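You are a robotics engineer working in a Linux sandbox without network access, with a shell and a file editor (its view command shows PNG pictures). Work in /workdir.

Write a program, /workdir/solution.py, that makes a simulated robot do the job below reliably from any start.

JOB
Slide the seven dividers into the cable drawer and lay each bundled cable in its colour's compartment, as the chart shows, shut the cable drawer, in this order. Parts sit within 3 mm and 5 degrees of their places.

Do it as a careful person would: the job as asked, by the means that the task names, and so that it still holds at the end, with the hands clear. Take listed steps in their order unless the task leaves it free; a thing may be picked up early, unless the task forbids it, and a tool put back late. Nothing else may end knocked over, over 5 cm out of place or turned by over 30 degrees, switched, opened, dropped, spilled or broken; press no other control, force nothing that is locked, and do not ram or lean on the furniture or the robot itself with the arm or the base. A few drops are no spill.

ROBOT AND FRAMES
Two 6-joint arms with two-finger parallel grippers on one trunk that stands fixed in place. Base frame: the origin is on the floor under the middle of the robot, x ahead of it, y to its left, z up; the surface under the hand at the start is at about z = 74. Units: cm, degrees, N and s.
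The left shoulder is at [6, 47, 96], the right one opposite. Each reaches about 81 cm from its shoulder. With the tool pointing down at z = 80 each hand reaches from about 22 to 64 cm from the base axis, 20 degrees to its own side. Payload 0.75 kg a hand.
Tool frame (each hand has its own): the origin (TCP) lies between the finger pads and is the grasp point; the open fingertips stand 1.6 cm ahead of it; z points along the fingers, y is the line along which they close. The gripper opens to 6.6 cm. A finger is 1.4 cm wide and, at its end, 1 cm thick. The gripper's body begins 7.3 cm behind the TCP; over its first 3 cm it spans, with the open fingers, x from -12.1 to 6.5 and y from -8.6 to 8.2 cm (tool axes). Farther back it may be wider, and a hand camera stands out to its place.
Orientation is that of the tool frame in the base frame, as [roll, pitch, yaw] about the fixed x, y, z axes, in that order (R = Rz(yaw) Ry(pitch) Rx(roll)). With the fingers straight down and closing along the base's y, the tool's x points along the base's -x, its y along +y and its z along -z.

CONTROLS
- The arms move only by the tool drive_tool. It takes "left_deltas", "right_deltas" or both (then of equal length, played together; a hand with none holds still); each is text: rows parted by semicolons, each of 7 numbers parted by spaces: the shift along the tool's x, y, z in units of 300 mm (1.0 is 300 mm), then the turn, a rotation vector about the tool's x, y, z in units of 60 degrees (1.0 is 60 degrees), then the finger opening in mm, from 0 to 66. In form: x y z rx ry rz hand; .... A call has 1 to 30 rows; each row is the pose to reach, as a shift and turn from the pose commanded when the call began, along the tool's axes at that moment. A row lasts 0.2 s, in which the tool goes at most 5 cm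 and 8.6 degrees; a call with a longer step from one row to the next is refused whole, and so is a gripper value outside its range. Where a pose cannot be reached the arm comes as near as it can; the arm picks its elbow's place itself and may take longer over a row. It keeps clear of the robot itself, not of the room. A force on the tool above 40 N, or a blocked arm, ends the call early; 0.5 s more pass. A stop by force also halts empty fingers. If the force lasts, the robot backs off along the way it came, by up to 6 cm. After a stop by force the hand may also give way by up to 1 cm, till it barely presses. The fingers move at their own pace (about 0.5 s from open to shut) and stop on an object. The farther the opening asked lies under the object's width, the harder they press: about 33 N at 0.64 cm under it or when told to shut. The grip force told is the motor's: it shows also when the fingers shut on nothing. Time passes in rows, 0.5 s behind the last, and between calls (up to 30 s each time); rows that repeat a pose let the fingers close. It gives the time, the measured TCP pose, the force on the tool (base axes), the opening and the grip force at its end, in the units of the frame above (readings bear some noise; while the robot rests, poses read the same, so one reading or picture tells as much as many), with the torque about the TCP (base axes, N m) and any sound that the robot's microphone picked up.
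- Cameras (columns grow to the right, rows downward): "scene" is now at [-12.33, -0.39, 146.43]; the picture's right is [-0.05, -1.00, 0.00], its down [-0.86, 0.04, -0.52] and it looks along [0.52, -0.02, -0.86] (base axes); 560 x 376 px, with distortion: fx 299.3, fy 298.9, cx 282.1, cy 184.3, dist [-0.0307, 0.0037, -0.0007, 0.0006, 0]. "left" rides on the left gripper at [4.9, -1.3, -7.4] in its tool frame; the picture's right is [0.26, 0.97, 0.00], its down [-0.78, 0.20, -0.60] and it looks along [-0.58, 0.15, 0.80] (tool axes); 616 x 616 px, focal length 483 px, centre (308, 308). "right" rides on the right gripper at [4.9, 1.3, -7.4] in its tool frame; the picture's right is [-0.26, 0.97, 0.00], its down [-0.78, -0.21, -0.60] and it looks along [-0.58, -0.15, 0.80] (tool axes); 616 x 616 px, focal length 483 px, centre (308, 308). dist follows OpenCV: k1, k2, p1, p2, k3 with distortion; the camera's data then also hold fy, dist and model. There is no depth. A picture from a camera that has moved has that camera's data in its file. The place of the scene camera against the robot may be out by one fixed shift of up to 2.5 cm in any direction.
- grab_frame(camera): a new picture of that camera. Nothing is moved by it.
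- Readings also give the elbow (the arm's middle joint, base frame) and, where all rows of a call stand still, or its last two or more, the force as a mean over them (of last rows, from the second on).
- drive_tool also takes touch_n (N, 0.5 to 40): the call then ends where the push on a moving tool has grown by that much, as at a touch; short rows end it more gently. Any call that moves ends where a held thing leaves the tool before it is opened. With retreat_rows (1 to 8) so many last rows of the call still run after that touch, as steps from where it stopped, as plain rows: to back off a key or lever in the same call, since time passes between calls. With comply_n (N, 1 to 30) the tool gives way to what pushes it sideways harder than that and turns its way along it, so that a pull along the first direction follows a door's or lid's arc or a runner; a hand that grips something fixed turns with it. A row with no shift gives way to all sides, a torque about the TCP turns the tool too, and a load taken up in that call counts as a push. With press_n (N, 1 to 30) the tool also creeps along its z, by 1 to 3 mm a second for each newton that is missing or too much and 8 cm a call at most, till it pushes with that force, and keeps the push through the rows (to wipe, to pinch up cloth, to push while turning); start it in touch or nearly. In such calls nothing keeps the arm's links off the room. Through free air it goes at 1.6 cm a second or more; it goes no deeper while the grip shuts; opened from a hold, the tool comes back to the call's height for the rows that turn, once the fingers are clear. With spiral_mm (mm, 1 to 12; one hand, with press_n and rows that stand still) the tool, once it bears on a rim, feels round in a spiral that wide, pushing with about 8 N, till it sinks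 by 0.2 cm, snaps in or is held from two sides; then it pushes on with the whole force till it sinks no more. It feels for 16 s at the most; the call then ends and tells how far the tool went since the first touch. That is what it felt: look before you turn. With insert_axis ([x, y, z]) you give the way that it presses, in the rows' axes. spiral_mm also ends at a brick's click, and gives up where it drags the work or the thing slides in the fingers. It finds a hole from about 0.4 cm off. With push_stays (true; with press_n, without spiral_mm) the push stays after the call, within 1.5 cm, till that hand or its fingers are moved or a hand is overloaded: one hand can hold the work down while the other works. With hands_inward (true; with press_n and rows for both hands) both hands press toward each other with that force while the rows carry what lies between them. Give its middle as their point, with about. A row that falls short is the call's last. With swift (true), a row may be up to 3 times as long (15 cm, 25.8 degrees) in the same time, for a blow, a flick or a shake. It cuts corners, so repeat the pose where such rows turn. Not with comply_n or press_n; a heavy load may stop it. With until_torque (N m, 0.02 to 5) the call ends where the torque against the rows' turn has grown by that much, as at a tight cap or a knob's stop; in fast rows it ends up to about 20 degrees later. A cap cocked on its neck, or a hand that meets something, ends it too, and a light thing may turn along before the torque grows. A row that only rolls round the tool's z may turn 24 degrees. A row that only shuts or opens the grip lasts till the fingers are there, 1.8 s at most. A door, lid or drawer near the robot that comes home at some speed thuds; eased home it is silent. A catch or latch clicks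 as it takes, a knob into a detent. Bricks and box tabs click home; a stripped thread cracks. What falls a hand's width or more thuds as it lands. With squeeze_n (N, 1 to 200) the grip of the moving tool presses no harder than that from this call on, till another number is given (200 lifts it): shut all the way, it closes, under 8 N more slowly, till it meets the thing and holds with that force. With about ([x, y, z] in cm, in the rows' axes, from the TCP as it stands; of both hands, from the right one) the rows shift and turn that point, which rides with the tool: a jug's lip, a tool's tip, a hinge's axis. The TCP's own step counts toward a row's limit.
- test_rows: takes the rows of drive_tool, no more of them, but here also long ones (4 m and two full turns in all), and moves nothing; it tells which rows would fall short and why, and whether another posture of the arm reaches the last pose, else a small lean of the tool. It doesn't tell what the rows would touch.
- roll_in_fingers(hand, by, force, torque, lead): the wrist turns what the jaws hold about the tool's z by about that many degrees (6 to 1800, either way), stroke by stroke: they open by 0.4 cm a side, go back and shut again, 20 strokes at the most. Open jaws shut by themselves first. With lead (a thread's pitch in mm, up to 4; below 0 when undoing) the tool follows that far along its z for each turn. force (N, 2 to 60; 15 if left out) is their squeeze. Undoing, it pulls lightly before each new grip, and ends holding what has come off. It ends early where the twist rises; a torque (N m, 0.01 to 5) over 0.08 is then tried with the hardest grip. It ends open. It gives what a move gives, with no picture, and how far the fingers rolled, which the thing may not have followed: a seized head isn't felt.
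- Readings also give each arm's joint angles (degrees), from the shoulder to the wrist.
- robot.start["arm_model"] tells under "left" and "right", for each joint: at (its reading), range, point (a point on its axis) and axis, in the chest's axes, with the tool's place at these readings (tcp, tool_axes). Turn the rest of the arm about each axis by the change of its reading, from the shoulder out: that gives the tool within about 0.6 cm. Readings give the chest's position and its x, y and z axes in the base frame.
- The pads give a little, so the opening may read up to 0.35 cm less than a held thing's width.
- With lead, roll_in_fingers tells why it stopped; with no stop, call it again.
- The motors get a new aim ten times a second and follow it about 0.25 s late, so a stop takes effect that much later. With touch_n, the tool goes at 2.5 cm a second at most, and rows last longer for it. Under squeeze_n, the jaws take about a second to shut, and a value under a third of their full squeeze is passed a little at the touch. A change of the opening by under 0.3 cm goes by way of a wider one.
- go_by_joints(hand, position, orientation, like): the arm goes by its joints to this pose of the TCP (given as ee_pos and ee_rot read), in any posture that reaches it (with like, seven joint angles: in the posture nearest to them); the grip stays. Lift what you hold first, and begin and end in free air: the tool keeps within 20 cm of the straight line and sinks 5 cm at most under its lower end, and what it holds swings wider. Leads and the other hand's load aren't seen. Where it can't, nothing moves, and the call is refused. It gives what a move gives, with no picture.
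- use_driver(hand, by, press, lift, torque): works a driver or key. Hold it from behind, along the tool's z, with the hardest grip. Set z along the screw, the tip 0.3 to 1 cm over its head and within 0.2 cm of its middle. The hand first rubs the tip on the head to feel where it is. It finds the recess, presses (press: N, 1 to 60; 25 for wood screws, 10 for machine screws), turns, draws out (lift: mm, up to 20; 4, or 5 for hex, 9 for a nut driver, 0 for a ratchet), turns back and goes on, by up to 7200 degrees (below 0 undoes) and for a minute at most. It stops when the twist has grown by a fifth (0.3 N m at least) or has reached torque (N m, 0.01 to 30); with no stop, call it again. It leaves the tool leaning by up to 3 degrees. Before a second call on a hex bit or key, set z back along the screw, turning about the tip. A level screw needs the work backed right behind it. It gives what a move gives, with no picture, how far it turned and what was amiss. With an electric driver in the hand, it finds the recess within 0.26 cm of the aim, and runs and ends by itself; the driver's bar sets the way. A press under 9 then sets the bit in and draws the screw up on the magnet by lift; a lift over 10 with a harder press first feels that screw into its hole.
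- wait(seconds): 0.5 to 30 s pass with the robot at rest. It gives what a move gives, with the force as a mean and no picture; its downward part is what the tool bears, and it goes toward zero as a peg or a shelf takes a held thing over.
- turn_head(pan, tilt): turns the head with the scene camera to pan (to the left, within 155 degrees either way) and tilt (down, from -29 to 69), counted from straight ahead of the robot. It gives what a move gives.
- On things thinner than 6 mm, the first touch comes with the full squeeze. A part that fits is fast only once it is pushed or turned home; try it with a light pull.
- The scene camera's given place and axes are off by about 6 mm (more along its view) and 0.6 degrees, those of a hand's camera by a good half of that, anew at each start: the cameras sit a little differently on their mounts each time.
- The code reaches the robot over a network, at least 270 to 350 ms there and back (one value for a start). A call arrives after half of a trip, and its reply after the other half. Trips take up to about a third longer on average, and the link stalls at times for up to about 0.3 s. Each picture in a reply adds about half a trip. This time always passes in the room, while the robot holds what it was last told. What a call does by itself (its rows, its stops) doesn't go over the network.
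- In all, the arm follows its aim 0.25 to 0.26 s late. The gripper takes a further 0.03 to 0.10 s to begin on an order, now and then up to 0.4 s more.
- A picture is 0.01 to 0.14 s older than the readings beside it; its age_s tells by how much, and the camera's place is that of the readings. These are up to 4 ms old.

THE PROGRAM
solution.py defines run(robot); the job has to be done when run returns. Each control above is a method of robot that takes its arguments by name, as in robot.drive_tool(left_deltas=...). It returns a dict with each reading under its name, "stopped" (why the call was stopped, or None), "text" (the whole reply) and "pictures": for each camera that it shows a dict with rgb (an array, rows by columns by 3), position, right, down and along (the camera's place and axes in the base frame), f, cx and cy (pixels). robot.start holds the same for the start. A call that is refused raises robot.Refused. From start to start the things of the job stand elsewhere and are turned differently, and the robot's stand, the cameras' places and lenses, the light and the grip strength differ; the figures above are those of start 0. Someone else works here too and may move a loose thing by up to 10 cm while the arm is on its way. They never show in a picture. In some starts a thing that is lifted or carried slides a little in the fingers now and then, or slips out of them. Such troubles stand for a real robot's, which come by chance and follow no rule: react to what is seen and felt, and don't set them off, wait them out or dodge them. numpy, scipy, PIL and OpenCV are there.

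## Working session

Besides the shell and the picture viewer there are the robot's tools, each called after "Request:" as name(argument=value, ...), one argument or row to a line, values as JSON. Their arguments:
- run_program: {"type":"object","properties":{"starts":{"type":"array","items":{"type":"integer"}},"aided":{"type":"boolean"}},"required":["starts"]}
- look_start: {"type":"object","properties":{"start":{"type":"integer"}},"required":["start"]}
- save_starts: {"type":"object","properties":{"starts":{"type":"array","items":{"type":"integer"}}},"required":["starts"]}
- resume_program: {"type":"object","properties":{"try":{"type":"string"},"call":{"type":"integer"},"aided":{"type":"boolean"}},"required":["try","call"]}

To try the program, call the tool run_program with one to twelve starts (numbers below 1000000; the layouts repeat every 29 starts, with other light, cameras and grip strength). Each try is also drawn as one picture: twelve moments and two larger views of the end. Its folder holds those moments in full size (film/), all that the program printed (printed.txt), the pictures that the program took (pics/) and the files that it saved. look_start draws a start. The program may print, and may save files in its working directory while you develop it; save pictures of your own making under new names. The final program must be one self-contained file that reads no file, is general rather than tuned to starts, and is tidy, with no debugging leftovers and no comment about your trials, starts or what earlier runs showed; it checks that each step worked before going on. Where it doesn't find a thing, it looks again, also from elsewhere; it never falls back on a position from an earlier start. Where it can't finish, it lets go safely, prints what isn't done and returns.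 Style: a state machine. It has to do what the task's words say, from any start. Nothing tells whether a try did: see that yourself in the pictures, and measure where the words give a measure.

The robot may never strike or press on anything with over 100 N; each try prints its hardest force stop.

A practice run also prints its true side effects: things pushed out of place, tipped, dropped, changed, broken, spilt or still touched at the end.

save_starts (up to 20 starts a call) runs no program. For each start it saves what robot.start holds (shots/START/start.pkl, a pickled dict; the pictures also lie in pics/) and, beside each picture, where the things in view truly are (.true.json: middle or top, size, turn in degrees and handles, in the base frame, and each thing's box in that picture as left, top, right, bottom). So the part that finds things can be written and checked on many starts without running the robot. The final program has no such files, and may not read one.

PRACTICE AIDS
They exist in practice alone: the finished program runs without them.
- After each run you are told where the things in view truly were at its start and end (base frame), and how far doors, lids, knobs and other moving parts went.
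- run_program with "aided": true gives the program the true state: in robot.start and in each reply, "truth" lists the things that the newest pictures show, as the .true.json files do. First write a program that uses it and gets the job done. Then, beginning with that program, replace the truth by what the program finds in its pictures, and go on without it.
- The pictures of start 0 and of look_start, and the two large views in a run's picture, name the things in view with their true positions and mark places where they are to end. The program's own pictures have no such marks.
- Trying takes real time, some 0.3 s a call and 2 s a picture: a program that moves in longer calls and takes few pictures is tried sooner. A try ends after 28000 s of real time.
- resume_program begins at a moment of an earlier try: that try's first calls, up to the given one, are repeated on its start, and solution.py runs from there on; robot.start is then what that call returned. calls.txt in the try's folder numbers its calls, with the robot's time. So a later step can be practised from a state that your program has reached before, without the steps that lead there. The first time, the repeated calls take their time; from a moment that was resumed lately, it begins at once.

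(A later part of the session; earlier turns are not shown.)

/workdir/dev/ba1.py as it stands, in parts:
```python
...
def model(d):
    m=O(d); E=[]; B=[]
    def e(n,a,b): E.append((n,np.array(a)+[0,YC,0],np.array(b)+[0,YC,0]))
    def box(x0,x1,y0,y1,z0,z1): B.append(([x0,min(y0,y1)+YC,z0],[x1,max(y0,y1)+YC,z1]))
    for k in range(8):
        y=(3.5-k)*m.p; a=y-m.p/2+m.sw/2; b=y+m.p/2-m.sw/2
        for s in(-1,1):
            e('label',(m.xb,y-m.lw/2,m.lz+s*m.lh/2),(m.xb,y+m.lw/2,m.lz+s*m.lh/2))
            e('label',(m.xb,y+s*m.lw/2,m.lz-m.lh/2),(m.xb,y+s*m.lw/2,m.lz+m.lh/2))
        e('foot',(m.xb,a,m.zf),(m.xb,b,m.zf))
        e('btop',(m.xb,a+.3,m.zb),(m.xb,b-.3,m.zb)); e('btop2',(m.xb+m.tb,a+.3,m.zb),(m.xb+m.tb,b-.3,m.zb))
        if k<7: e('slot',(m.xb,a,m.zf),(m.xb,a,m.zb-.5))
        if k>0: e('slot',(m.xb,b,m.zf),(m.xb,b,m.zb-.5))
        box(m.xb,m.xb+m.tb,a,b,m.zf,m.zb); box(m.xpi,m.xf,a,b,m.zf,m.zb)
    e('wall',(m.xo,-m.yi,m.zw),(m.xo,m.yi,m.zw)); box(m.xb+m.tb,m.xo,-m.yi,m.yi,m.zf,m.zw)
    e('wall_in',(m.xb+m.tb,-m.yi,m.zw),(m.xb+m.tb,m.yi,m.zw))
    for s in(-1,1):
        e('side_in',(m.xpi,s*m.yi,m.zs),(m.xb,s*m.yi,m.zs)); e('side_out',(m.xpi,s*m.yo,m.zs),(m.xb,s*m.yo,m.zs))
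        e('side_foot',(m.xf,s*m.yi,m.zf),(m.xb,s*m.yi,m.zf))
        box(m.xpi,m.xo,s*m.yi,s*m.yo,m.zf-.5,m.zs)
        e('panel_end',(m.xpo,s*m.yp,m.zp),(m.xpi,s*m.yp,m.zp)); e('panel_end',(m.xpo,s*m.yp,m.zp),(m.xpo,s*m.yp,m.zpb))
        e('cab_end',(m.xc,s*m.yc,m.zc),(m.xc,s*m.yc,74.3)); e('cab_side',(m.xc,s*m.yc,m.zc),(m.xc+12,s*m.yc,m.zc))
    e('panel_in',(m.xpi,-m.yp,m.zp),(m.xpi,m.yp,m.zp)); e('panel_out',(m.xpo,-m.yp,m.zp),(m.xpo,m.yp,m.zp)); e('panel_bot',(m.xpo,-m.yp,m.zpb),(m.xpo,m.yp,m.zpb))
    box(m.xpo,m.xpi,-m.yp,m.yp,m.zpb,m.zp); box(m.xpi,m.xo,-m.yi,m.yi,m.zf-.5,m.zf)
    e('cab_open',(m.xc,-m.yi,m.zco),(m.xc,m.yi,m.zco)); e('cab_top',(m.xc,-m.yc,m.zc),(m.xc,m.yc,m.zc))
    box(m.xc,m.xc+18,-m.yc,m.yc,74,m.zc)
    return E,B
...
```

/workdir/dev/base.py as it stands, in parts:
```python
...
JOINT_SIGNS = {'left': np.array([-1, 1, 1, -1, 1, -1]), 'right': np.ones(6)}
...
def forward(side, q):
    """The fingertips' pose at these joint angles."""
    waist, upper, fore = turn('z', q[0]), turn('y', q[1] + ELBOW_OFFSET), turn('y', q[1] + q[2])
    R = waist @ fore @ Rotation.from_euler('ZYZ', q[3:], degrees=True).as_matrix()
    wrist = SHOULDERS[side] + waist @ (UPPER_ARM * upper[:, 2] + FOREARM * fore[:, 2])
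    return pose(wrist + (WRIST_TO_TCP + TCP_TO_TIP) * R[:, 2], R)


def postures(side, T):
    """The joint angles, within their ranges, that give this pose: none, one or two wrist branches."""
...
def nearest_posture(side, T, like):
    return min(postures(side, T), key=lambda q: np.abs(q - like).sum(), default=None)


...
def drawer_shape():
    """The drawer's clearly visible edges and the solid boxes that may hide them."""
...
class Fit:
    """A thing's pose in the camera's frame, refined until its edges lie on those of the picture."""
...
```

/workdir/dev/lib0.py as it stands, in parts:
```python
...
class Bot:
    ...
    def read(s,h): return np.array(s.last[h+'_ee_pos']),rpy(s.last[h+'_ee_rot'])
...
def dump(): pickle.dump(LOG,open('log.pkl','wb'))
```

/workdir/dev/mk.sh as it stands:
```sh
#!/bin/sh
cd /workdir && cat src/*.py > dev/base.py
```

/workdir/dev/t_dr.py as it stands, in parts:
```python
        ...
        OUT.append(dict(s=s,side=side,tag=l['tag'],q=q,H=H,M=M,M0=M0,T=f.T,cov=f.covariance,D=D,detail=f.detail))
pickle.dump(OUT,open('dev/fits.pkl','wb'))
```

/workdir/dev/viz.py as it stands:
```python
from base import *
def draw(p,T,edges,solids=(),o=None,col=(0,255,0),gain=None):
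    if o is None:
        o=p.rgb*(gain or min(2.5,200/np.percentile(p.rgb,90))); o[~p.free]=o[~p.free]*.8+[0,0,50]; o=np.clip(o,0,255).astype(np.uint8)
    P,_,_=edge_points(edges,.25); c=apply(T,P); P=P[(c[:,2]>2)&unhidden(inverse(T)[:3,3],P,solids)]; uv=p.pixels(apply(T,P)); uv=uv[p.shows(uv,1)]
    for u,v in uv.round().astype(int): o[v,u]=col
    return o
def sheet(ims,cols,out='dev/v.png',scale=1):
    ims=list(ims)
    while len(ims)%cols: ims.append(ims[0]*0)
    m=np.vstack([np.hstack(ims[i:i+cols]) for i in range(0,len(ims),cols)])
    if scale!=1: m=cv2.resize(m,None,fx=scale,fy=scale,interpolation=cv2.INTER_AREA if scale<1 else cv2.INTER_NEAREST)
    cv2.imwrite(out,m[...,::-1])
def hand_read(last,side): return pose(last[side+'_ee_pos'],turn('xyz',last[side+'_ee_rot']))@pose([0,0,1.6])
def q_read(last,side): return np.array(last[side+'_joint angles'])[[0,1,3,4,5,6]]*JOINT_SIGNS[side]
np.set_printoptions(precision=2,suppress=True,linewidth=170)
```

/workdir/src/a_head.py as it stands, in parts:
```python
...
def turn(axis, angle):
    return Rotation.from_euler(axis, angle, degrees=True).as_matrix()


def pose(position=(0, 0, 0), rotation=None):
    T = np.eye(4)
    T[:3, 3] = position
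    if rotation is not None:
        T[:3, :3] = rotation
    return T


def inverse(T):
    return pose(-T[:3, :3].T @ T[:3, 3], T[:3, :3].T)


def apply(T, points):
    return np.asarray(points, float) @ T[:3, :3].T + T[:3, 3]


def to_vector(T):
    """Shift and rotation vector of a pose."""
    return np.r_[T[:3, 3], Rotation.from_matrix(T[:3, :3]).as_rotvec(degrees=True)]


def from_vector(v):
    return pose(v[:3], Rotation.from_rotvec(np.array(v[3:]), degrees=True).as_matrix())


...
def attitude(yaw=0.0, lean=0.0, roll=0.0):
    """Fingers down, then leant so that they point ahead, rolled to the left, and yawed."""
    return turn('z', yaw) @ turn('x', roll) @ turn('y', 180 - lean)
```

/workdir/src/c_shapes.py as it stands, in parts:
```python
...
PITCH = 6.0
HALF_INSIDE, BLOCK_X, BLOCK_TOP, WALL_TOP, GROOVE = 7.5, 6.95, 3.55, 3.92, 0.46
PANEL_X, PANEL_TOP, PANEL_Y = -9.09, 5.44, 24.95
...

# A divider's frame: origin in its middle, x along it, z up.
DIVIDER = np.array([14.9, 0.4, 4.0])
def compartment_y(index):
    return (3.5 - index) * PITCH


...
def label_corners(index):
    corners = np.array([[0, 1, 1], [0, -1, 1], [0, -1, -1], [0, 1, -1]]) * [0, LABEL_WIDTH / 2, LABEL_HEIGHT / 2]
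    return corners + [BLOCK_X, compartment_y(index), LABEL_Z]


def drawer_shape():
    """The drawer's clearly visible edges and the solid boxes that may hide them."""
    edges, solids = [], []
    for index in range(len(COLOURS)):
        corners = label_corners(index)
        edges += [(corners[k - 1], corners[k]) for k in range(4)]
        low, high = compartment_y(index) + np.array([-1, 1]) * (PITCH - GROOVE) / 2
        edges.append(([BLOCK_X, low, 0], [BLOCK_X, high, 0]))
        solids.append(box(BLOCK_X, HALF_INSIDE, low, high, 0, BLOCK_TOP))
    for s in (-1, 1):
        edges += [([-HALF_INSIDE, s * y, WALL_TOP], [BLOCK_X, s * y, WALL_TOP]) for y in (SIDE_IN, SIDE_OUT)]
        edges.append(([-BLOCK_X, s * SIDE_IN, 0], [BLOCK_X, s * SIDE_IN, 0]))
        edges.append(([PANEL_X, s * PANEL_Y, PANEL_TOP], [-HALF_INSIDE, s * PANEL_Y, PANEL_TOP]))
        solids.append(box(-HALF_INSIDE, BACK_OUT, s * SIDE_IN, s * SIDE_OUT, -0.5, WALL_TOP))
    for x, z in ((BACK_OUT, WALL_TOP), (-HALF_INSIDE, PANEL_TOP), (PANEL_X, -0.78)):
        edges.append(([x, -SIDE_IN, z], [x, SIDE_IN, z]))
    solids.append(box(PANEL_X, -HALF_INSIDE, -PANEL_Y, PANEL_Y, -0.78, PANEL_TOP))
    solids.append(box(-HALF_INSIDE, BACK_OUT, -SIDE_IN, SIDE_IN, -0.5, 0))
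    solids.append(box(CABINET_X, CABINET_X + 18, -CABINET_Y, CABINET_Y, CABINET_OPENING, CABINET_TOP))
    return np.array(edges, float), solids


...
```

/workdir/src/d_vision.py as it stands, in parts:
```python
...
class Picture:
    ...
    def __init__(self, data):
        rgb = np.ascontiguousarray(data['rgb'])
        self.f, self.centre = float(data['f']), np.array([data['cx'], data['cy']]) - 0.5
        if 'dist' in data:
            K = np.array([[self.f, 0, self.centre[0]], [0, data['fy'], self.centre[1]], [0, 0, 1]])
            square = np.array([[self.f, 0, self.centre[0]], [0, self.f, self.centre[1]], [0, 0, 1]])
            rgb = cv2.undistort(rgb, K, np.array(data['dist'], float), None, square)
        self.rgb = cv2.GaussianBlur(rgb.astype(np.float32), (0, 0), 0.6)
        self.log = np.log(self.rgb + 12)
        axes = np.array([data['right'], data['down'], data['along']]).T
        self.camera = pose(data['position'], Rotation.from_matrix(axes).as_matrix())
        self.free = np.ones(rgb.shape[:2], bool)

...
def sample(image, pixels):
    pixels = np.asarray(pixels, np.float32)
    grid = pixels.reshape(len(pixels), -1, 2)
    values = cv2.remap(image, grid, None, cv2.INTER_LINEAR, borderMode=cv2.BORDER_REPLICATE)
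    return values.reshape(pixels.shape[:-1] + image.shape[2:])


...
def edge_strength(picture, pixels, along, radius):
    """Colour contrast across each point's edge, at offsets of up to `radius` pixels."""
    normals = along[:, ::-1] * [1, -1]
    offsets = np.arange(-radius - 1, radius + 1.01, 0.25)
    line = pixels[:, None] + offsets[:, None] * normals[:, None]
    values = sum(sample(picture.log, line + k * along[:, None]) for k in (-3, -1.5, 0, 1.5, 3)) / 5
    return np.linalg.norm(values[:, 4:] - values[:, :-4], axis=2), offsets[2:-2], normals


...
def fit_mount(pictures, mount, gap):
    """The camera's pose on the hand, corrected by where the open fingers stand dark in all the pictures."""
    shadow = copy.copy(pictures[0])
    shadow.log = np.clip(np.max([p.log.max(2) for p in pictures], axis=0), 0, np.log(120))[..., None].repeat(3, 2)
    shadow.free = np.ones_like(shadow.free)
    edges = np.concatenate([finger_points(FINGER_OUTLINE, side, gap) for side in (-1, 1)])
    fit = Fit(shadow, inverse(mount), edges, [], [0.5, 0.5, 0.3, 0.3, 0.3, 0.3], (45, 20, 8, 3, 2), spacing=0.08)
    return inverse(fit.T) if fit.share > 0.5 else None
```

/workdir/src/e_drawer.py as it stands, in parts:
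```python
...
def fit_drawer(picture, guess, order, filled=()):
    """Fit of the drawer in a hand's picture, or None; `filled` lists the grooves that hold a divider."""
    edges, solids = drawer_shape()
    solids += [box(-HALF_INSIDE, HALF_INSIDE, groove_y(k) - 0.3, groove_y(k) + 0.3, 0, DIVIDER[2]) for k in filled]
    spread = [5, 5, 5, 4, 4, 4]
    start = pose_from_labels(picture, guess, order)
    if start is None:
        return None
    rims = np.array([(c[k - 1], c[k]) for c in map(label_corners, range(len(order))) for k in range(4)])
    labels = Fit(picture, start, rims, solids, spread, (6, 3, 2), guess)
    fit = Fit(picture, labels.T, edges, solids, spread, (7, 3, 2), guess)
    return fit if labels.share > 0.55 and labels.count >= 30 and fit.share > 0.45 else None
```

```bash
cd /workdir && python - <<'E'
s=open('src/d_vision.py').read()
s=s.replace("        self.log = np.log(self.rgb + 12)\n","")
s=s.replace("""    values = sum(sample(picture.log, line + k * along[:, None]) for k in (-3, -1.5, 0, 1.5, 3)) / 5
""","""    values = sum(sample(picture.rgb, line + k * along[:, None]) for k in (-3, -1.5, 0, 1.5, 3)) / 5
    values /= values.mean(1, keepdims=True) + 15
""")
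s=s.replace("np.clip(np.max([p.log.max(2) for p in pictures], axis=0), 0, np.log(120))","np.minimum(np.max([p.rgb.max(2) for p in pictures], axis=0), 130)")
s=s.replace("shadow.log =","shadow.rgb =")
open('src/d_vision.py','w').write(s)
E
dev/mk.sh; sed -i "/print('   ',l\['tag'\]/d" dev/t_dr.py; python dev/t_dr.py | grep none
cat > dev/ba2.py <<'E'
import sys,pickle,time; sys.path.insert(0,'dev')
from viz import *
F=pickle.load(open('dev/fits.pkl','rb'))
edges,_=drawer_shape()
# edge groups with 2 offsets each (normal directions)
def group(i):
    if i<40: return ['lab_l','lab_top','lab_r','lab_bot','foot'][i%5]
    if i<48: return ['side_in','side_out','side_foot','panel_end'][(i-40)%4]
    return ['wall','panel_in','panel_bot'][i-48]
params=[('lab_l',1),('lab_r',1),('lab_top',2),('lab_bot',2),('foot',2),('foot',0),('side_in',1),('side_in',2),('side_out',1),('side_out',2),('side_foot',1),('side_foot',2),('panel_end',1),('panel_end',2),('wall',0),('wall',2),('panel_in',0),('panel_in',2),('panel_bot',0),('panel_bot',2)]
cams=sorted({(f['s'],f['side']) for f in F}); NP=len(params)
for f in F:
    P,uv,n,w,e=f['detail']; g=np.array([group(i) for i in w]); f['g']=g
    A=np.zeros((len(P),3,NP))
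    for k,(nm,ax) in enumerate(params): A[g==nm,ax,k]=np.sign(P[g==nm,1]) if ax==1 and nm[:3]!='lab' else 1
    f['A']=A; f['c']=cams.index((f['s'],f['side']))
def res(f,T,d,k):
    P,uv,n,w,e=f['detail']; c=apply(T,P+f['A']@d); x=c[:,:2]/c[:,2:]; x=x*(1+k[3]*(x**2).sum(1,keepdims=True))
    return ((307.5+k[1:3]+(483.1+k[0])*x-uv)*n).sum(1)
for free in (0,1):
  d=np.zeros(NP); K=np.zeros((len(cams),4)); Ts=[f['T'] for f in F]
  for it in range(12):
    N=NP+K.size; Hs=np.diag(np.r_[[1/.1**2]*NP,np.tile([1/10**2,1/5**2,1/5**2,1/.05**2] if free else [1e9]*4,len(cams))]); b=Hs@np.r_[d,K.ravel()]; keep=[]
    for f,T in zip(F,Ts):
        k=K[f['c']]; r=res(f,T,d,k); Jp=np.stack([(res(f,T@from_vector(1e-4*e),d,k)-r)/1e-4 for e in np.eye(6)],1); Js=np.zeros((len(r),N))
        for j in range(NP): Js[:,j]=(res(f,T,d+1e-4*np.eye(NP)[j],k)-r)/1e-4
        for j in range(4): Js[:,NP+4*f['c']+j]=(res(f,T,d,k+1e-4*np.eye(4)[j])-r)/1e-4
        w=1/(.3**2+r*r); A=np.linalg.inv((Jp.T*w)@Jp+np.eye(6)*.05); B=(Jp.T*w)@Js; g=(Jp.T*w)@r
        Hs+=(Js.T*w)@Js-B.T@A@B; b+=(Js.T*w)@r-B.T@A@g; keep.append((A,B,g))
    dx=-np.linalg.solve(Hs,b); d+=dx[:NP]; K+=dx[NP:].reshape(-1,4)
    Ts=[T@from_vector(-A@(g+B@dx)) for T,(A,B,g) in zip(Ts,keep)]
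  print([(p,round(float(v),3)) for p,v in zip(params,d)]); print(K.round(3))
  R=np.concatenate([res(f,T,d,K[f['c']]) for f,T in zip(F,Ts)]); G=np.concatenate([f['g'] for f in F])
  print({str(n):(int((G==n).sum()),round(float(np.median(abs(R[G==n]))),2),round(float((abs(R[G==n])>1).mean()),2)) for n in sorted(set(G))})
E
python dev/ba2.py
```

```text
3 right 16 none 3
[(('lab_l', 1), -0.019), (('lab_r', 1), 0.014), (('lab_top', 2), -0.001), (('lab_bot', 2), 0.032), (('foot', 2), -0.047), (('foot', 0), 0.058), (('side_in', 1), 0.021), (('side_in', 2), 0.041), (('side_out', 1), 0.023), (('side_out', 2), 0.054), (('side_foot', 1), -0.012), (('side_foot', 2), 0.033), (('panel_end', 1), 0.013), (('panel_end', 2), 0.053), (('wall', 0), 0.096), (('wall', 2), 0.046), (('panel_in', 0), -0.014), (('panel_in', 2), -0.067), (('panel_bot', 0), 0.003), (('panel_bot', 2), -0.04)]
[[-0. -0. -0.  0.]
 [ 0.  0. -0. -0.]
 [ 0.  0. -0.  0.]
 [-0.  0. -0. -0.]
 [-0.  0.  0.  0.]
 [ 0.  0. -0. -0.]
 [-0. -0. -0. -0.]
 [-0.  0.  0.  0.]]
{'foot': (7183, 0.08, 0.01), 'lab_bot': (4702, 0.14, 0.0), 'lab_l': (1821, 0.2, 0.06), 'lab_r': (1782, 0.2, 0.07), 'lab_top': (4169, 0.14, 0.0), 'panel_bot': (2607, 0.31, 0.23), 'panel_end': (102, 0.19, 0.24), 'panel_in': (3553, 0.2, 0.13), 'side_foot': (1985, 0.16, 0.08), 'side_in': (2307, 0.13, 0.03), 'side_out': (2065, 0.17, 0.05), 'wall': (6791, 0.09, 0.01)}
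[(('lab_l', 1), -0.026), (('lab_r', 1), 0.008), (('lab_top', 2), 0.002), (('lab_bot', 2), 0.033), (('foot', 2), -0.059), (('foot', 0), 0.077), (('side_in', 1), 0.019), (('side_in', 2), 0.041), (('side_out', 1), 0.019), (('side_out', 2), 0.054), (('side_foot', 1), -0.017), (('side_foot', 2), 0.04), (('panel_end', 1), 0.003), (('panel_end', 2), 0.067), (('wall', 0), 0.084), (('wall', 2), 0.053), (('panel_in', 0), -0.007), (('panel_in', 2), -0.078), (('panel_bot', 0), -0.0), (('panel_bot', 2), -0.04)]
[[-1.62 -0.44 -2.25  0.  ]
 [-1.82  1.74 -3.52 -0.  ]
 [ 3.5   0.02 -4.65  0.  ]
 [-2.7   0.75 -3.11 -0.  ]
 [ 0.29  1.46  3.53  0.  ]
 [-0.66  1.1  -2.19 -0.  ]
 [-5.53  1.99 -2.24 -0.  ]
 [-4.   -0.09 -1.87 -0.  ]]
{'foot': (7183, 0.08, 0.01), 'lab_bot': (4702, 0.14, 0.0), 'lab_l': (1821, 0.19, 0.06), 'lab_r': (1782, 0.19, 0.08), 'lab_top': (4169, 0.13, 0.0), 'panel_bot': (2607, 0.27, 0.2), 'panel_end': (102, 0.27, 0.23), 'panel_in': (3553, 0.2, 0.14), 'side_foot': (1985, 0.15, 0.08), 'side_in': (2307, 0.14, 0.04), 'side_out': (2065, 0.17, 0.05), 'wall': (6791, 0.09, 0.01)}
```

```bash
cd /workdir && cat >> dev/ba2.py <<'E'
W=np.concatenate([f['detail'][3] for f in F]); C=np.concatenate([[f['c']]*len(f['g']) for f in F])
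sg=np.concatenate([np.sign(((apply(T,f['detail'][0]+[0,.01,0])[:,:2]/apply(T,f['detail'][0]+[0,.01,0])[:,2:]-apply(T,f['detail'][0])[:,:2]/apply(T,f['detail'][0])[:,2:])*f['detail'][2]).sum(1)) for f,T in zip(F,Ts)])
for c in range(8): print(cams[c],np.array([[np.median((R*sg)[(W==5*i+j)&(C==c)]) if ((W==5*i+j)&(C==c)).sum()>5 else np.nan for j in(0,2)] for i in range(8)]).ravel())
E
python dev/ba2.py | tail -8; python dev/t_cal.py | head -18
```

```text
(0, 'left') [-0.05  0.11  0.07  0.09  0.01  0.03 -0.17  0.09  0.01  0.09 -0.28   nan   nan   nan   nan   nan]
(0, 'right') [  nan   nan -0.14 -0.05 -0.07  0.02  0.1  -0.03 -0.01 -0.08 -0.01 -0.07  0.04 -0.    0.25  0.24]
(3, 'left') [-0.33  0.18 -0.35  0.18 -0.2   0.29 -0.05  0.37 -0.14  0.19 -0.3   0.37 -0.07  0.55   nan   nan]
(3, 'right') [  nan   nan   nan   nan   nan  0.01 -0.17 -0.14  0.05 -0.01  0.12 -0.08  0.09 -0.09  0.13  0.  ]
(9, 'left') [-0.21  0.02  0.01  0.09  0.   -0.05 -0.2  -0.01 -0.15   nan   nan   nan   nan   nan   nan   nan]
(9, 'right') [  nan   nan -0.11 -1.17 -0.21 -0.17  0.15 -0.05  0.14 -0.2   0.07 -0.08  0.08 -0.03  0.09 -0.03]
(12, 'left') [ 0.13  0.06  0.26 -0.05  0.05 -0.22  0.35 -0.08 -0.11  0.06   nan   nan   nan   nan   nan   nan]
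(12, 'right') [-0.23 -0.3   0.17  0.32  0.33 -0.12 -0.03 -0.2   0.08 -0.06  0.   -0.13 -0.2  -0.26  0.02 -0.01]
offs
0 r [-0.   1.  -0.9 -1.8 -0.3 -3.9 -1.5  0.8  0.9] rms [0.35 0.33 0.51 0.38 1.6  0.61]
0 l [-1.   0.4 -0.5  3.7  3.7  2.7  0.1 -0.8  0.4] rms [0.19 0.29 0.2  0.28 0.7  0.36]
3 r [ 1.6  3.5 -2.6 -2.1  0.1 -1.3 -0.3 -1.   2.7] rms [0.37 0.28 0.37 0.38 1.52 0.52]
3 l [ 1.2  0.7 -0.5 -2.   0.4  2.2 -1.2 -0.5  0.9] rms [0.22 0.22 0.19 0.31 0.3  0.44]
9 r [ 0.2  1.2 -1.   0.3  1.4 -3.2 -0.3  0.1  1.1] rms [0.35 0.25 0.62 0.43 1.76 0.48]
9 l [ 1.1 -1.1  0.7 -2.6 -0.5 -0.2 -1.  -0.4 -0.2] rms [0.23 0.22 0.22 0.29 0.83 0.4 ]
12 r [ 0.2 -0.3  1.4  1.2 -1.5  0.8 -0.1  0.2  1.4] rms [0.41 0.3  0.57 0.51 1.65 0.57]
12 l [ 0.4  2.  -1.5 -3.1 -0.3 -0.9 -0.5 -0.1  2.4] rms [0.28 0.48 0.52 0.45 1.26 0.66]
offs+sag
0 r [ 0.1  0.4 -0.5 -1.8 -0.1 -3.8 -1.2  0.9  0.6  0.5 -0.8] rms [0.35 0.33 0.51 0.38 1.62 0.6 ]
0 l [-1.4 -1.2  0.8  3.7  4.   2.3  0.7 -0.9 -0.2  1.4 -1.5] rms [0.18 0.27 0.18 0.29 0.72 0.36]
3 r [ 2.2  1.1 -0.9 -2.3  0.5 -0.9  0.4 -1.   1.7  1.6  0.7] rms [0.35 0.27 0.31 0.32 1.72 0.5 ]
3 l [ 0.7 -0.3 -0.  -1.9  0.9  1.7 -0.7 -0.3  0.4  1.4 -4.6] rms [0.2  0.18 0.14 0.31 0.34 0.43]
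9 r [ 0.2  1.1 -1.   0.3  1.4 -3.2 -0.3  0.1  1.1 -0.   0.5] rms [0.35 0.25 0.62 0.43 1.77 0.48]
9 l [ 0.8 -2.2  1.6 -2.5 -0.3 -0.5 -0.7 -0.5 -0.6  1.  -0.5] rms [0.23 0.21 0.22 0.28 0.81 0.4 ]
12 r [ 0.1 -0.1  1.3  1.3 -1.7  0.7 -0.2  0.3  1.6 -0.5  1.8] rms [0.42 0.3  0.57 0.53 1.62 0.57]
12 l [ 0.1 -0.5  0.  -2.9  0.  -1.1 -0.1 -0.2  1.5  2.  -0.4] rms [0.26 0.45 0.47 0.4  1.36 0.66]
```

```bash
cd /workdir && python - <<'E'
s=open('src/c_shapes.py').read()
a=s.index("HALF_INSIDE, BLOCK_X"); b=s.index("# A divider's frame")
s=s[:a]+'''HALF_INSIDE, BLOCK_X, BLOCK_TOP, WALL_TOP, GROOVE = 7.53, 7.0, 3.6, 4.0, 0.46
PANEL_X, PANEL_Y, PANEL_FOOT, PANEL_TOP = -9.09, 24.96, -0.78, 5.42
SIDE_IN, SIDE_OUT, BACK_OUT = 23.81, 24.78, 8.27
CABINET_X, CABINET_Y, CABINET_OPENING, CABINET_TOP = 7.95, 26.75, 5.8, 7.35
LABEL_WIDTH, LABEL_HEIGHT, LABEL_X, LABEL_Z = 3.63, 1.83, 6.95, 2.235

'''+s[b:]
s=s.replace("[BLOCK_X, compartment_y(index), LABEL_Z]","[LABEL_X, compartment_y(index), LABEL_Z]").replace("(PANEL_X, -0.78)","(PANEL_X, PANEL_FOOT)").replace("PANEL_Y, -0.78, PANEL_TOP","PANEL_Y, PANEL_FOOT, PANEL_TOP")
open('src/c_shapes.py','w').write(s)
s=open('src/e_drawer.py').read()
s=s.replace("""    fit = Fit(picture, labels.T, edges, solids, spread, (7, 3, 2), guess)
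""","""    row = pose([LABEL_X, 0, LABEL_Z])
    tilts = [labels.T @ row @ pose(rotation=turn('y', tilt)) @ inverse(row) for tilt in (0, -2, 2, -4, 4)]
    fit = max((Fit(picture, T, edges, solids, spread, (5, 3, 2), guess) for T in tilts), key=lambda f: f.count)
""")
open('src/e_drawer.py','w').write(s)
E
dev/mk.sh; python dev/t_dr.py | grep none;  python dev/ba2.py | grep -v "^(" ; python dev/t_cal.py
```

```text
[(('lab_l', 1), -0.003), (('lab_r', 1), 0.004), (('lab_top', 2), -0.038), (('lab_bot', 2), -0.038), (('foot', 2), -0.021), (('foot', 0), -0.013), (('side_in', 1), 0.014), (('side_in', 2), -0.045), (('side_out', 1), 0.004), (('side_out', 2), -0.037), (('side_foot', 1), -0.028), (('side_foot', 2), 0.025), (('panel_end', 1), 0.008), (('panel_end', 2), 0.049), (('wall', 0), -0.022), (('wall', 2), -0.011), (('panel_in', 0), -0.045), (('panel_in', 2), 0.083), (('panel_bot', 0), -0.011), (('panel_bot', 2), 0.073)]
[[ 0.  0. -0.  0.]
 [-0.  0.  0. -0.]
 [ 0.  0. -0.  0.]
 [ 0.  0. -0. -0.]
 [-0.  0.  0.  0.]
 [-0.  0.  0. -0.]
 [-0. -0. -0.  0.]
 [-0.  0. -0. -0.]]
{'foot': (7269, 0.06, 0.0), 'lab_bot': (4736, 0.12, 0.0), 'lab_l': (1987, 0.13, 0.0), 'lab_r': (1962, 0.12, 0.0), 'lab_top': (4220, 0.07, 0.0), 'panel_bot': (2727, 0.17, 0.07), 'panel_end': (105, 0.15, 0.07), 'panel_in': (4012, 0.15, 0.04), 'side_foot': (2048, 0.12, 0.06), 'side_in': (2391, 0.13, 0.01), 'side_out': (2150, 0.14, 0.01), 'wall': (6888, 0.07, 0.0)}
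[(('lab_l', 1), -0.008), (('lab_r', 1), -0.001), (('lab_top', 2), -0.044), (('lab_bot', 2), -0.044), (('foot', 2), -0.03), (('foot', 0), -0.008), (('side_in', 1), 0.013), (('side_in', 2), -0.055), (('side_out', 1), 0.003), (('side_out', 2), -0.046), (('side_foot', 1), -0.03), (('side_foot', 2), 0.02), (('panel_end', 1), 0.008), (('panel_end', 2), 0.038), (('wall', 0), -0.026), (('wall', 2), -0.015), (('panel_in', 0), -0.047), (('panel_in', 2), 0.092), (('panel_bot', 0), -0.014), (('panel_bot', 2), 0.077)]
[[ 0.01  0.7  -0.02  0.  ]
 [-2.79  0.78 -1.28 -0.  ]
 [ 1.39  0.5  -2.88  0.  ]
 [-1.86  0.81 -3.68 -0.  ]
 [ 0.72  0.21  1.47  0.  ]
 [-3.13  0.87 -0.75 -0.  ]
 [-0.16 -0.47 -0.9   0.  ]
 [-1.58  0.82 -1.76 -0.  ]]
{'foot': (7269, 0.06, 0.0), 'lab_bot': (4736, 0.12, 0.0), 'lab_l': (1987, 0.13, 0.0), 'lab_r': (1962, 0.12, 0.01), 'lab_top': (4220, 0.07, 0.0), 'panel_bot': (2727, 0.14, 0.07), 'panel_end': (105, 0.16, 0.08), 'panel_in': (4012, 0.15, 0.04), 'side_foot': (2048, 0.11, 0.05), 'side_in': (2391, 0.12, 0.01), 'side_out': (2150, 0.14, 0.01), 'wall': (6888, 0.06, 0.0)}
offs
0 r [ 0.2  0.2  0.2 -1.7 -1.4 -4.  -1.5  0.4  0.7] rms [0.2  0.11 0.33 0.18 0.98 0.15]
0 l [-1.5 -0.   0.3  3.7  2.8  2.3  0.2 -0.1  0.5] rms [0.09 0.11 0.11 0.14 0.29 0.2 ]
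3 r [ 0.6 -0.2  0.4 -2.1 -0.2 -2.4 -1.   0.3  0.5] rms [0.16 0.12 0.08 0.14 0.29 0.18]
3 l [ 0.6 -0.4  0.7 -2.1  0.   1.8 -0.7  0.   0.6] rms [0.13 0.12 0.13 0.12 0.41 0.19]
9 r [ 0.1 -0.5  0.5  0.3  0.6 -3.6 -0.5  0.1  0.5] rms [0.11 0.11 0.11 0.15 0.44 0.13]
9 l [ 0.8 -0.1  0.1 -2.2 -1.2 -0.6 -1.4  0.2  0.4] rms [0.06 0.1  0.14 0.08 0.21 0.11]
12 r [-0.3 -0.3  0.6  0.8 -2.1  0.  -1.6  0.1  0.6] rms [0.12 0.13 0.11 0.23 0.39 0.2 ]
12 l [ 0.1  0.  -0.  -1.8 -1.5 -1.1 -1.2  0.5  0.7] rms [0.13 0.11 0.09 0.11 0.2  0.2 ]
offs+sag
0 r [ 0.4 -0.2  0.7 -1.8 -1.3 -3.8 -1.3  0.4  0.6  0.3 -0. ] rms [0.19 0.12 0.33 0.18 0.98 0.14]
0 l [-1.6 -0.1  0.3  3.7  2.9  2.3  0.3 -0.2  0.5  0.2 -0.4] rms [0.09 0.11 0.11 0.15 0.29 0.2 ]
3 r [ 0.5 -0.6  0.7 -2.  -0.1 -2.5 -1.   0.4  0.3  0.5 -1.2] rms [0.14 0.13 0.07 0.16 0.28 0.19]
3 l [ 0.3 -1.   1.1 -2.   0.2  1.6 -0.4  0.1  0.3  0.6 -0.9] rms [0.12 0.12 0.1  0.13 0.39 0.19]
9 r [ 0.3 -0.7  0.6  0.3  0.7 -3.5 -0.4  0.1  0.4  0.2 -0.5] rms [0.1  0.11 0.1  0.15 0.45 0.12]
9 l [ 0.7 -0.5  0.4 -2.2 -1.1 -0.7 -1.3  0.2  0.2  0.6 -1.2] rms [0.05 0.1  0.12 0.08 0.2  0.12]
12 r [-0.1 -0.7  0.9  0.8 -2.   0.2 -1.4  0.1  0.4  0.4 -0.7] rms [0.11 0.13 0.1  0.22 0.39 0.21]
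12 l [ 0.1 -0.7  0.5 -1.8 -1.5 -1.1 -1.2  0.4  0.4  0.6 -0.6] rms [0.11 0.12 0.07 0.13 0.2  0.21]
offs+tilt
0 r [ 0.2 -1.2  0.4 -1.6 -1.1 -3.7 -1.4  0.5  0.6 -1.1  0.7 -0.3  0.  -0.3] rms [0.19 0.11 0.35 0.13 0.91 0.13]
0 l [-1.5 -1.1  0.3  3.7  3.   2.1  0.2 -0.2  0.5  1.1  0.4  0.3  0.1  0.2] rms [0.08 0.11 0.1  0.11 0.3  0.19]
3 r [ 0.6 -1.5  0.6 -1.8  0.1 -2.1 -0.9  0.4  0.5 -1.2  0.5 -0.4 -0.2 -0.2] rms [0.13 0.13 0.07 0.12 0.3  0.16]
3 l [ 0.5 -1.   1.  -2.2  0.2  1.6 -0.5  0.   0.5  0.4  0.2  0.1 -0.1  0.2] rms [0.12 0.13 0.11 0.13 0.42 0.19]
9 r [ 0.  -1.1  0.3  0.2  0.8 -3.4 -0.7  0.2  0.3 -0.7  0.2 -0.3  0.4 -0.3] rms [0.09 0.1  0.09 0.14 0.44 0.11]
9 l [ 0.5 -0.4  0.5 -2.6 -1.1 -0.8 -1.1  0.2  0.6  0.5 -0.2  0.4 -0.3 -0.1] rms [0.05 0.11 0.1  0.07 0.16 0.13]
12 r [-0.4 -1.5  0.6  0.8 -1.8  0.  -1.6  0.3  0.6 -0.8  0.8 -0.4 -0.1  0. ] rms [0.1  0.13 0.1  0.11 0.41 0.19]
12 l [ 0.2 -1.6  0.1 -1.6 -1.2 -1.  -1.2  0.2  0.9  1.2  1.1  0.6 -0.3 -0.1] rms [0.12 0.11 0.07 0.1  0.19 0.17]
all
0 r [ 0.3 -1.3  0.6 -1.7 -1.1 -3.6 -1.4  0.6  0.5 -0.9  0.6 -1.   0.6 -0.3  0.1 -0.3 -0.   1.1 -0.  -0.2  0.  -0. ] rms [0.18 0.11 0.33 0.14 0.91 0.13]
0 l [-1.4 -0.1  0.   3.5  3.1  2.3  0.1 -0.2  0.4  0.4 -0.3 -0.1  0.5  0.4  0.2  0.2  0.1  0.4  0.4 -0.4  0.4 -0.1] rms [0.09 0.1  0.07 0.15 0.27 0.18]
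3 r [ 0.4 -0.7  0.5 -1.8  0.1 -2.4 -1.2  0.5  0.4 -0.6 -0.2  1.1 -0.2 -0.5  0.1 -0.2 -0.  -0.2  0.6 -0.1  0.5  0. ] rms [0.11 0.13 0.05 0.15 0.29 0.17]
3 l [ 0.4 -1.   1.  -2.3  0.4  1.6 -0.5  0.1  0.2  0.2 -0.1 -0.2 -0.6  0.1 -0.   0.2  0.1  0.7  0.1 -0.2  0.2 -0.1] rms [0.11 0.12 0.08 0.14 0.41 0.18]
9 r [ 0.1 -1.1  0.6  0.2  0.8 -3.3 -0.6  0.3  0.2 -0.5 -0.  -0.4 -0.5 -0.4  0.4 -0.3  0.1  0.6 -0.1 -0.2  0.   0. ] rms [0.09 0.1  0.08 0.16 0.4  0.1 ]
9 l [ 0.6  0.4  0.1 -2.7 -1.  -0.7 -1.3  0.2  0.6  0.1 -0.7 -0.   0.6  0.4 -0.1 -0.1  0.   0.6  0.7 -0.2  0.5 -0.1] rms [0.05 0.1  0.04 0.07 0.17 0.12]
12 r [-0.3 -1.3  0.3  0.9 -1.7 -0.1 -1.5  0.1  0.5 -0.7  0.7  0.1 -0.9 -0.3 -0.1 -0.  -0.3  0.1  0.  -0.3  0.2 -0.4] rms [0.11 0.11 0.09 0.11 0.4  0.22]
12 l [ 0.5 -0.9  0.3 -1.5 -1.2 -0.8 -1.6  0.   0.5  0.3  0.2  1.   0.   0.6  0.2 -0.1  0.3  0.1  0.7  0.   0.5 -0. ] rms [0.08 0.11 0.03 0.13 0.18 0.16]
```

```bash
cd /workdir && python - <<'E'
import cv2,numpy as np
ims=[]
for n in('012','014','026','039'):
    im=cv2.imread(f'runs/006_start0/pics/{n}_right.png')[0:330,215:365]
    ims.append(cv2.resize((255*(im/255.)**.7).astype(np.uint8),None,fx=3.2,fy=3.2,interpolation=cv2.INTER_CUBIC))
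cv2.imwrite('dev/v.png',np.hstack(ims))
E
```

```text
(no output)
```

View /workdir/dev/v.png

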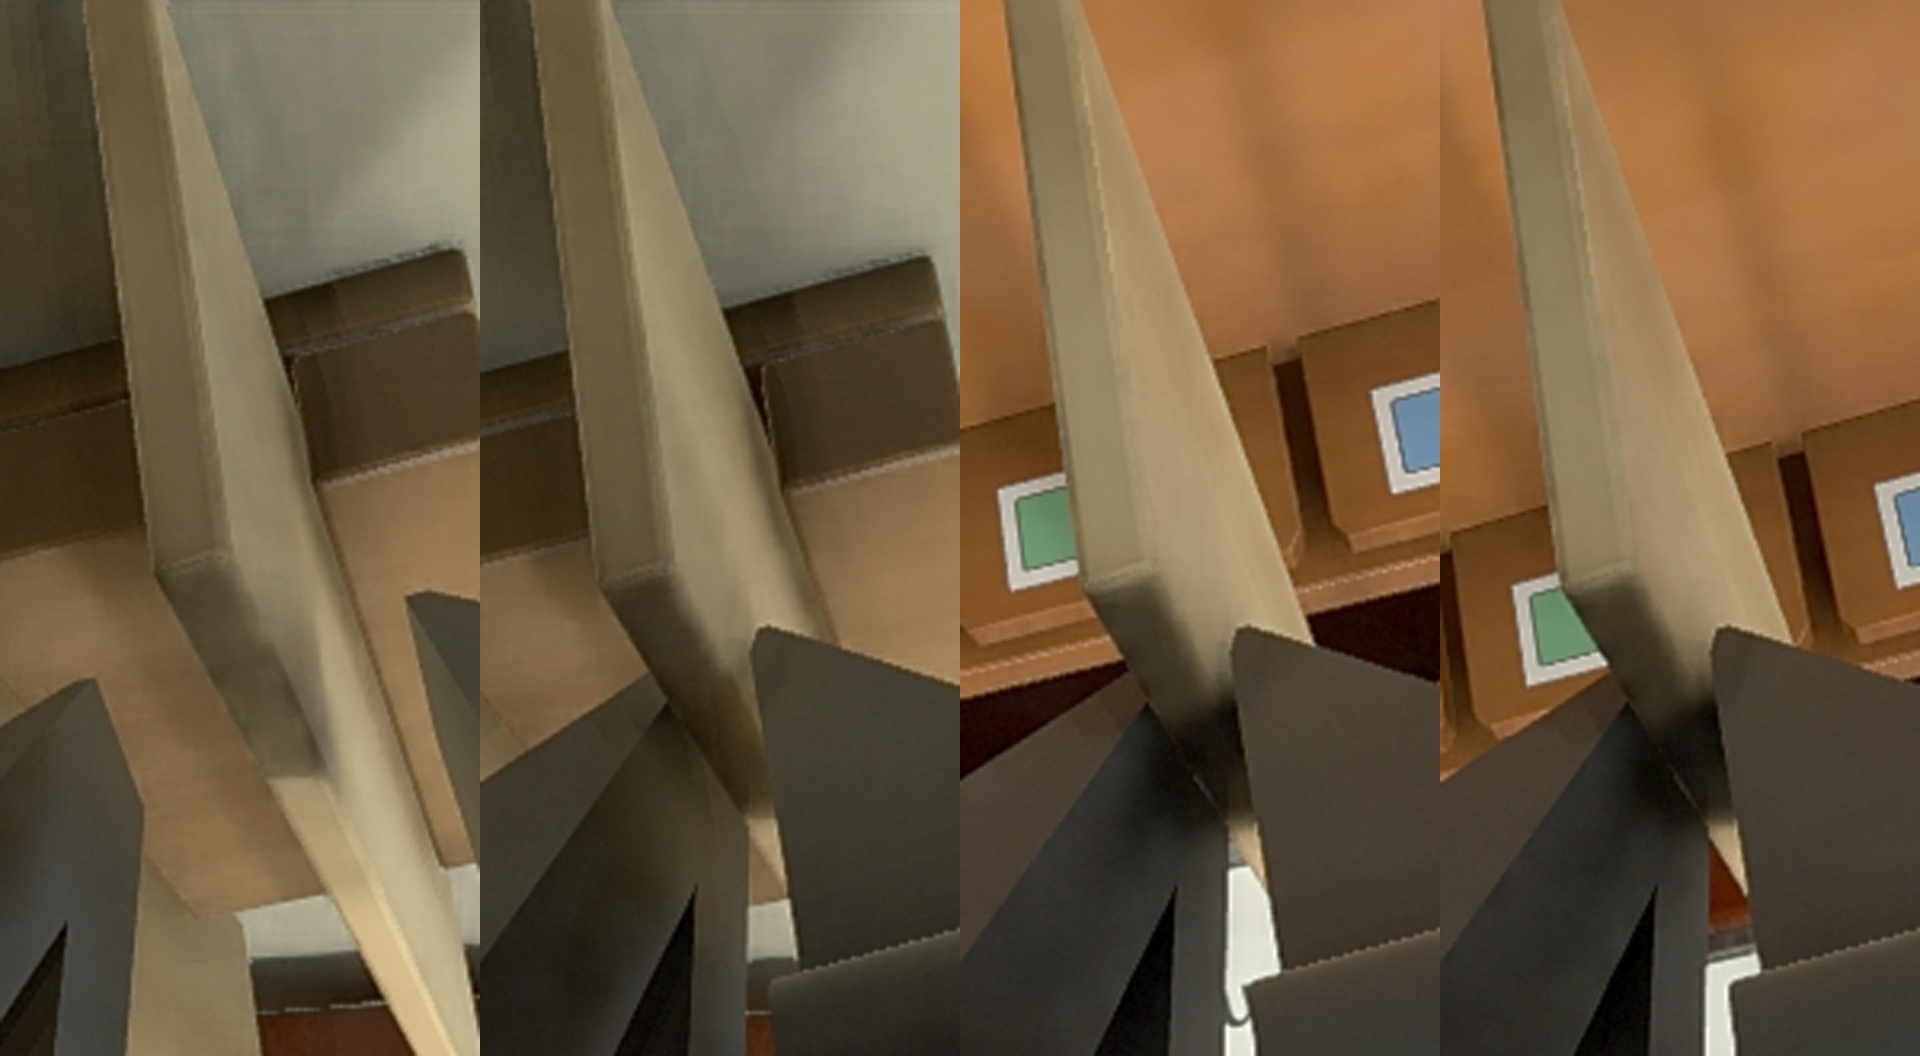

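```bash
cd /workdir
cat > dev/x_data.py <<'E'
import pickle
LOG=[]; MV=[]
class A:
    def __init__(s,robot,side): s.r=robot; s.side=side; s.last=robot.start; s.gap=66
    def q(s): return np.array(s.last[s.side+'_joint angles'])[[0,1,3,4,5,6]]*JOINT_SIGNS[s.side]
    def jump(s,T,like=None):
        q0=s.q(); q=nearest_posture(s.side,T,s.q() if like is None else like)
        C=T@pose([0,0,-1.6]); j=q*JOINT_SIGNS[s.side]
        s.last=s.r.go_by_joints(hand=s.side,position=C[:3,3].tolist(),orientation=Rotation.from_matrix(C[:3,:3]).as_euler('xyz',degrees=True).tolist(),like=np.insert(j,2,0).tolist())
        s.aim=T; s.qa=q; MV.append((s.side,'jump',q0,q,s.q(),s.last['time'],s.last['text'][-200:] if s.last['stopped'] else ''))
    def jline(s,q,n):
        q0=s.q(); O=pose([0,0,-1.6]); rows=[to_vector(inverse(s.aim@O)@forward(s.side,s.qa+(q-s.qa)*min(1,k/n))@O)/[30,30,30,60,60,60] for k in range(1,n+2)]
        s.last=s.r.drive_tool(**{s.side+'_deltas':';'.join(' '.join('%.6f'%x for x in r)+' %g'%s.gap for r in rows)})
        s.aim=forward(s.side,q); s.qa=q; MV.append((s.side,n,q0,q,s.q(),s.last['time'],s.last['text'][-300:] if 'out of reach' in s.last['text'] or s.last['stopped'] else ''))
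def run(robot):
    L,R=A(robot,'left'),A(robot,'right'); rng=np.random.default_rng(int(abs(robot.start['left_ee_pos'][0])*100))
    L.jump(pose([22,45,104],attitude())); R.jump(pose([22,-45,104],attitude()))
    r=robot.turn_head(pan=0,tilt=50); p=robot.grab_frame(camera='scene'); LOG.append(dict(cam='scene',pic=p['pictures']['scene'],truth=p.get('truth')))
    for a,sg in((R,-1),(L,1)):
        for k in range(2):
            while True:
                T=pose([rng.uniform(28,58),sg*rng.uniform(-2,52),rng.uniform(91,94)],attitude(rng.uniform(-30,30),rng.choice([0,20,40,40])))
                if T[0,3]>50 and abs(T[1,3])<45 and T[0,2]<.3: continue
                qs=[q for q in postures(a.side,T) if abs(q[4])>20 and q[2]>35 and q[2]<168 and abs(q[3])<150 and abs(q[5])<160 and q[1]<64]
                if qs and T[0,3]<55: break
            q=min(qs,key=lambda q:abs(q[3])); a.jump(T,q)
            for i in range(4):
                d=rng.choice([-1,1],6)*rng.uniform(.5,1,6)*[1,2.6,2,1.5,1.5,1.5]; 
                a.jline(q+d*(1 if i%2 else -1)*(1 if i>1 else 1),int(rng.choice([2,3,6])))
        a.jump(pose([22,45*sg,104],attitude()),[0,0,90,0,60,0])
    pickle.dump((LOG,MV),open('log.pkl','wb'))
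    print([m[-1] for m in MV if m[-1]])
E
cat src/a_head.py src/b_kin.py dev/x_data.py > solution.py
```

```text
(no output)
```

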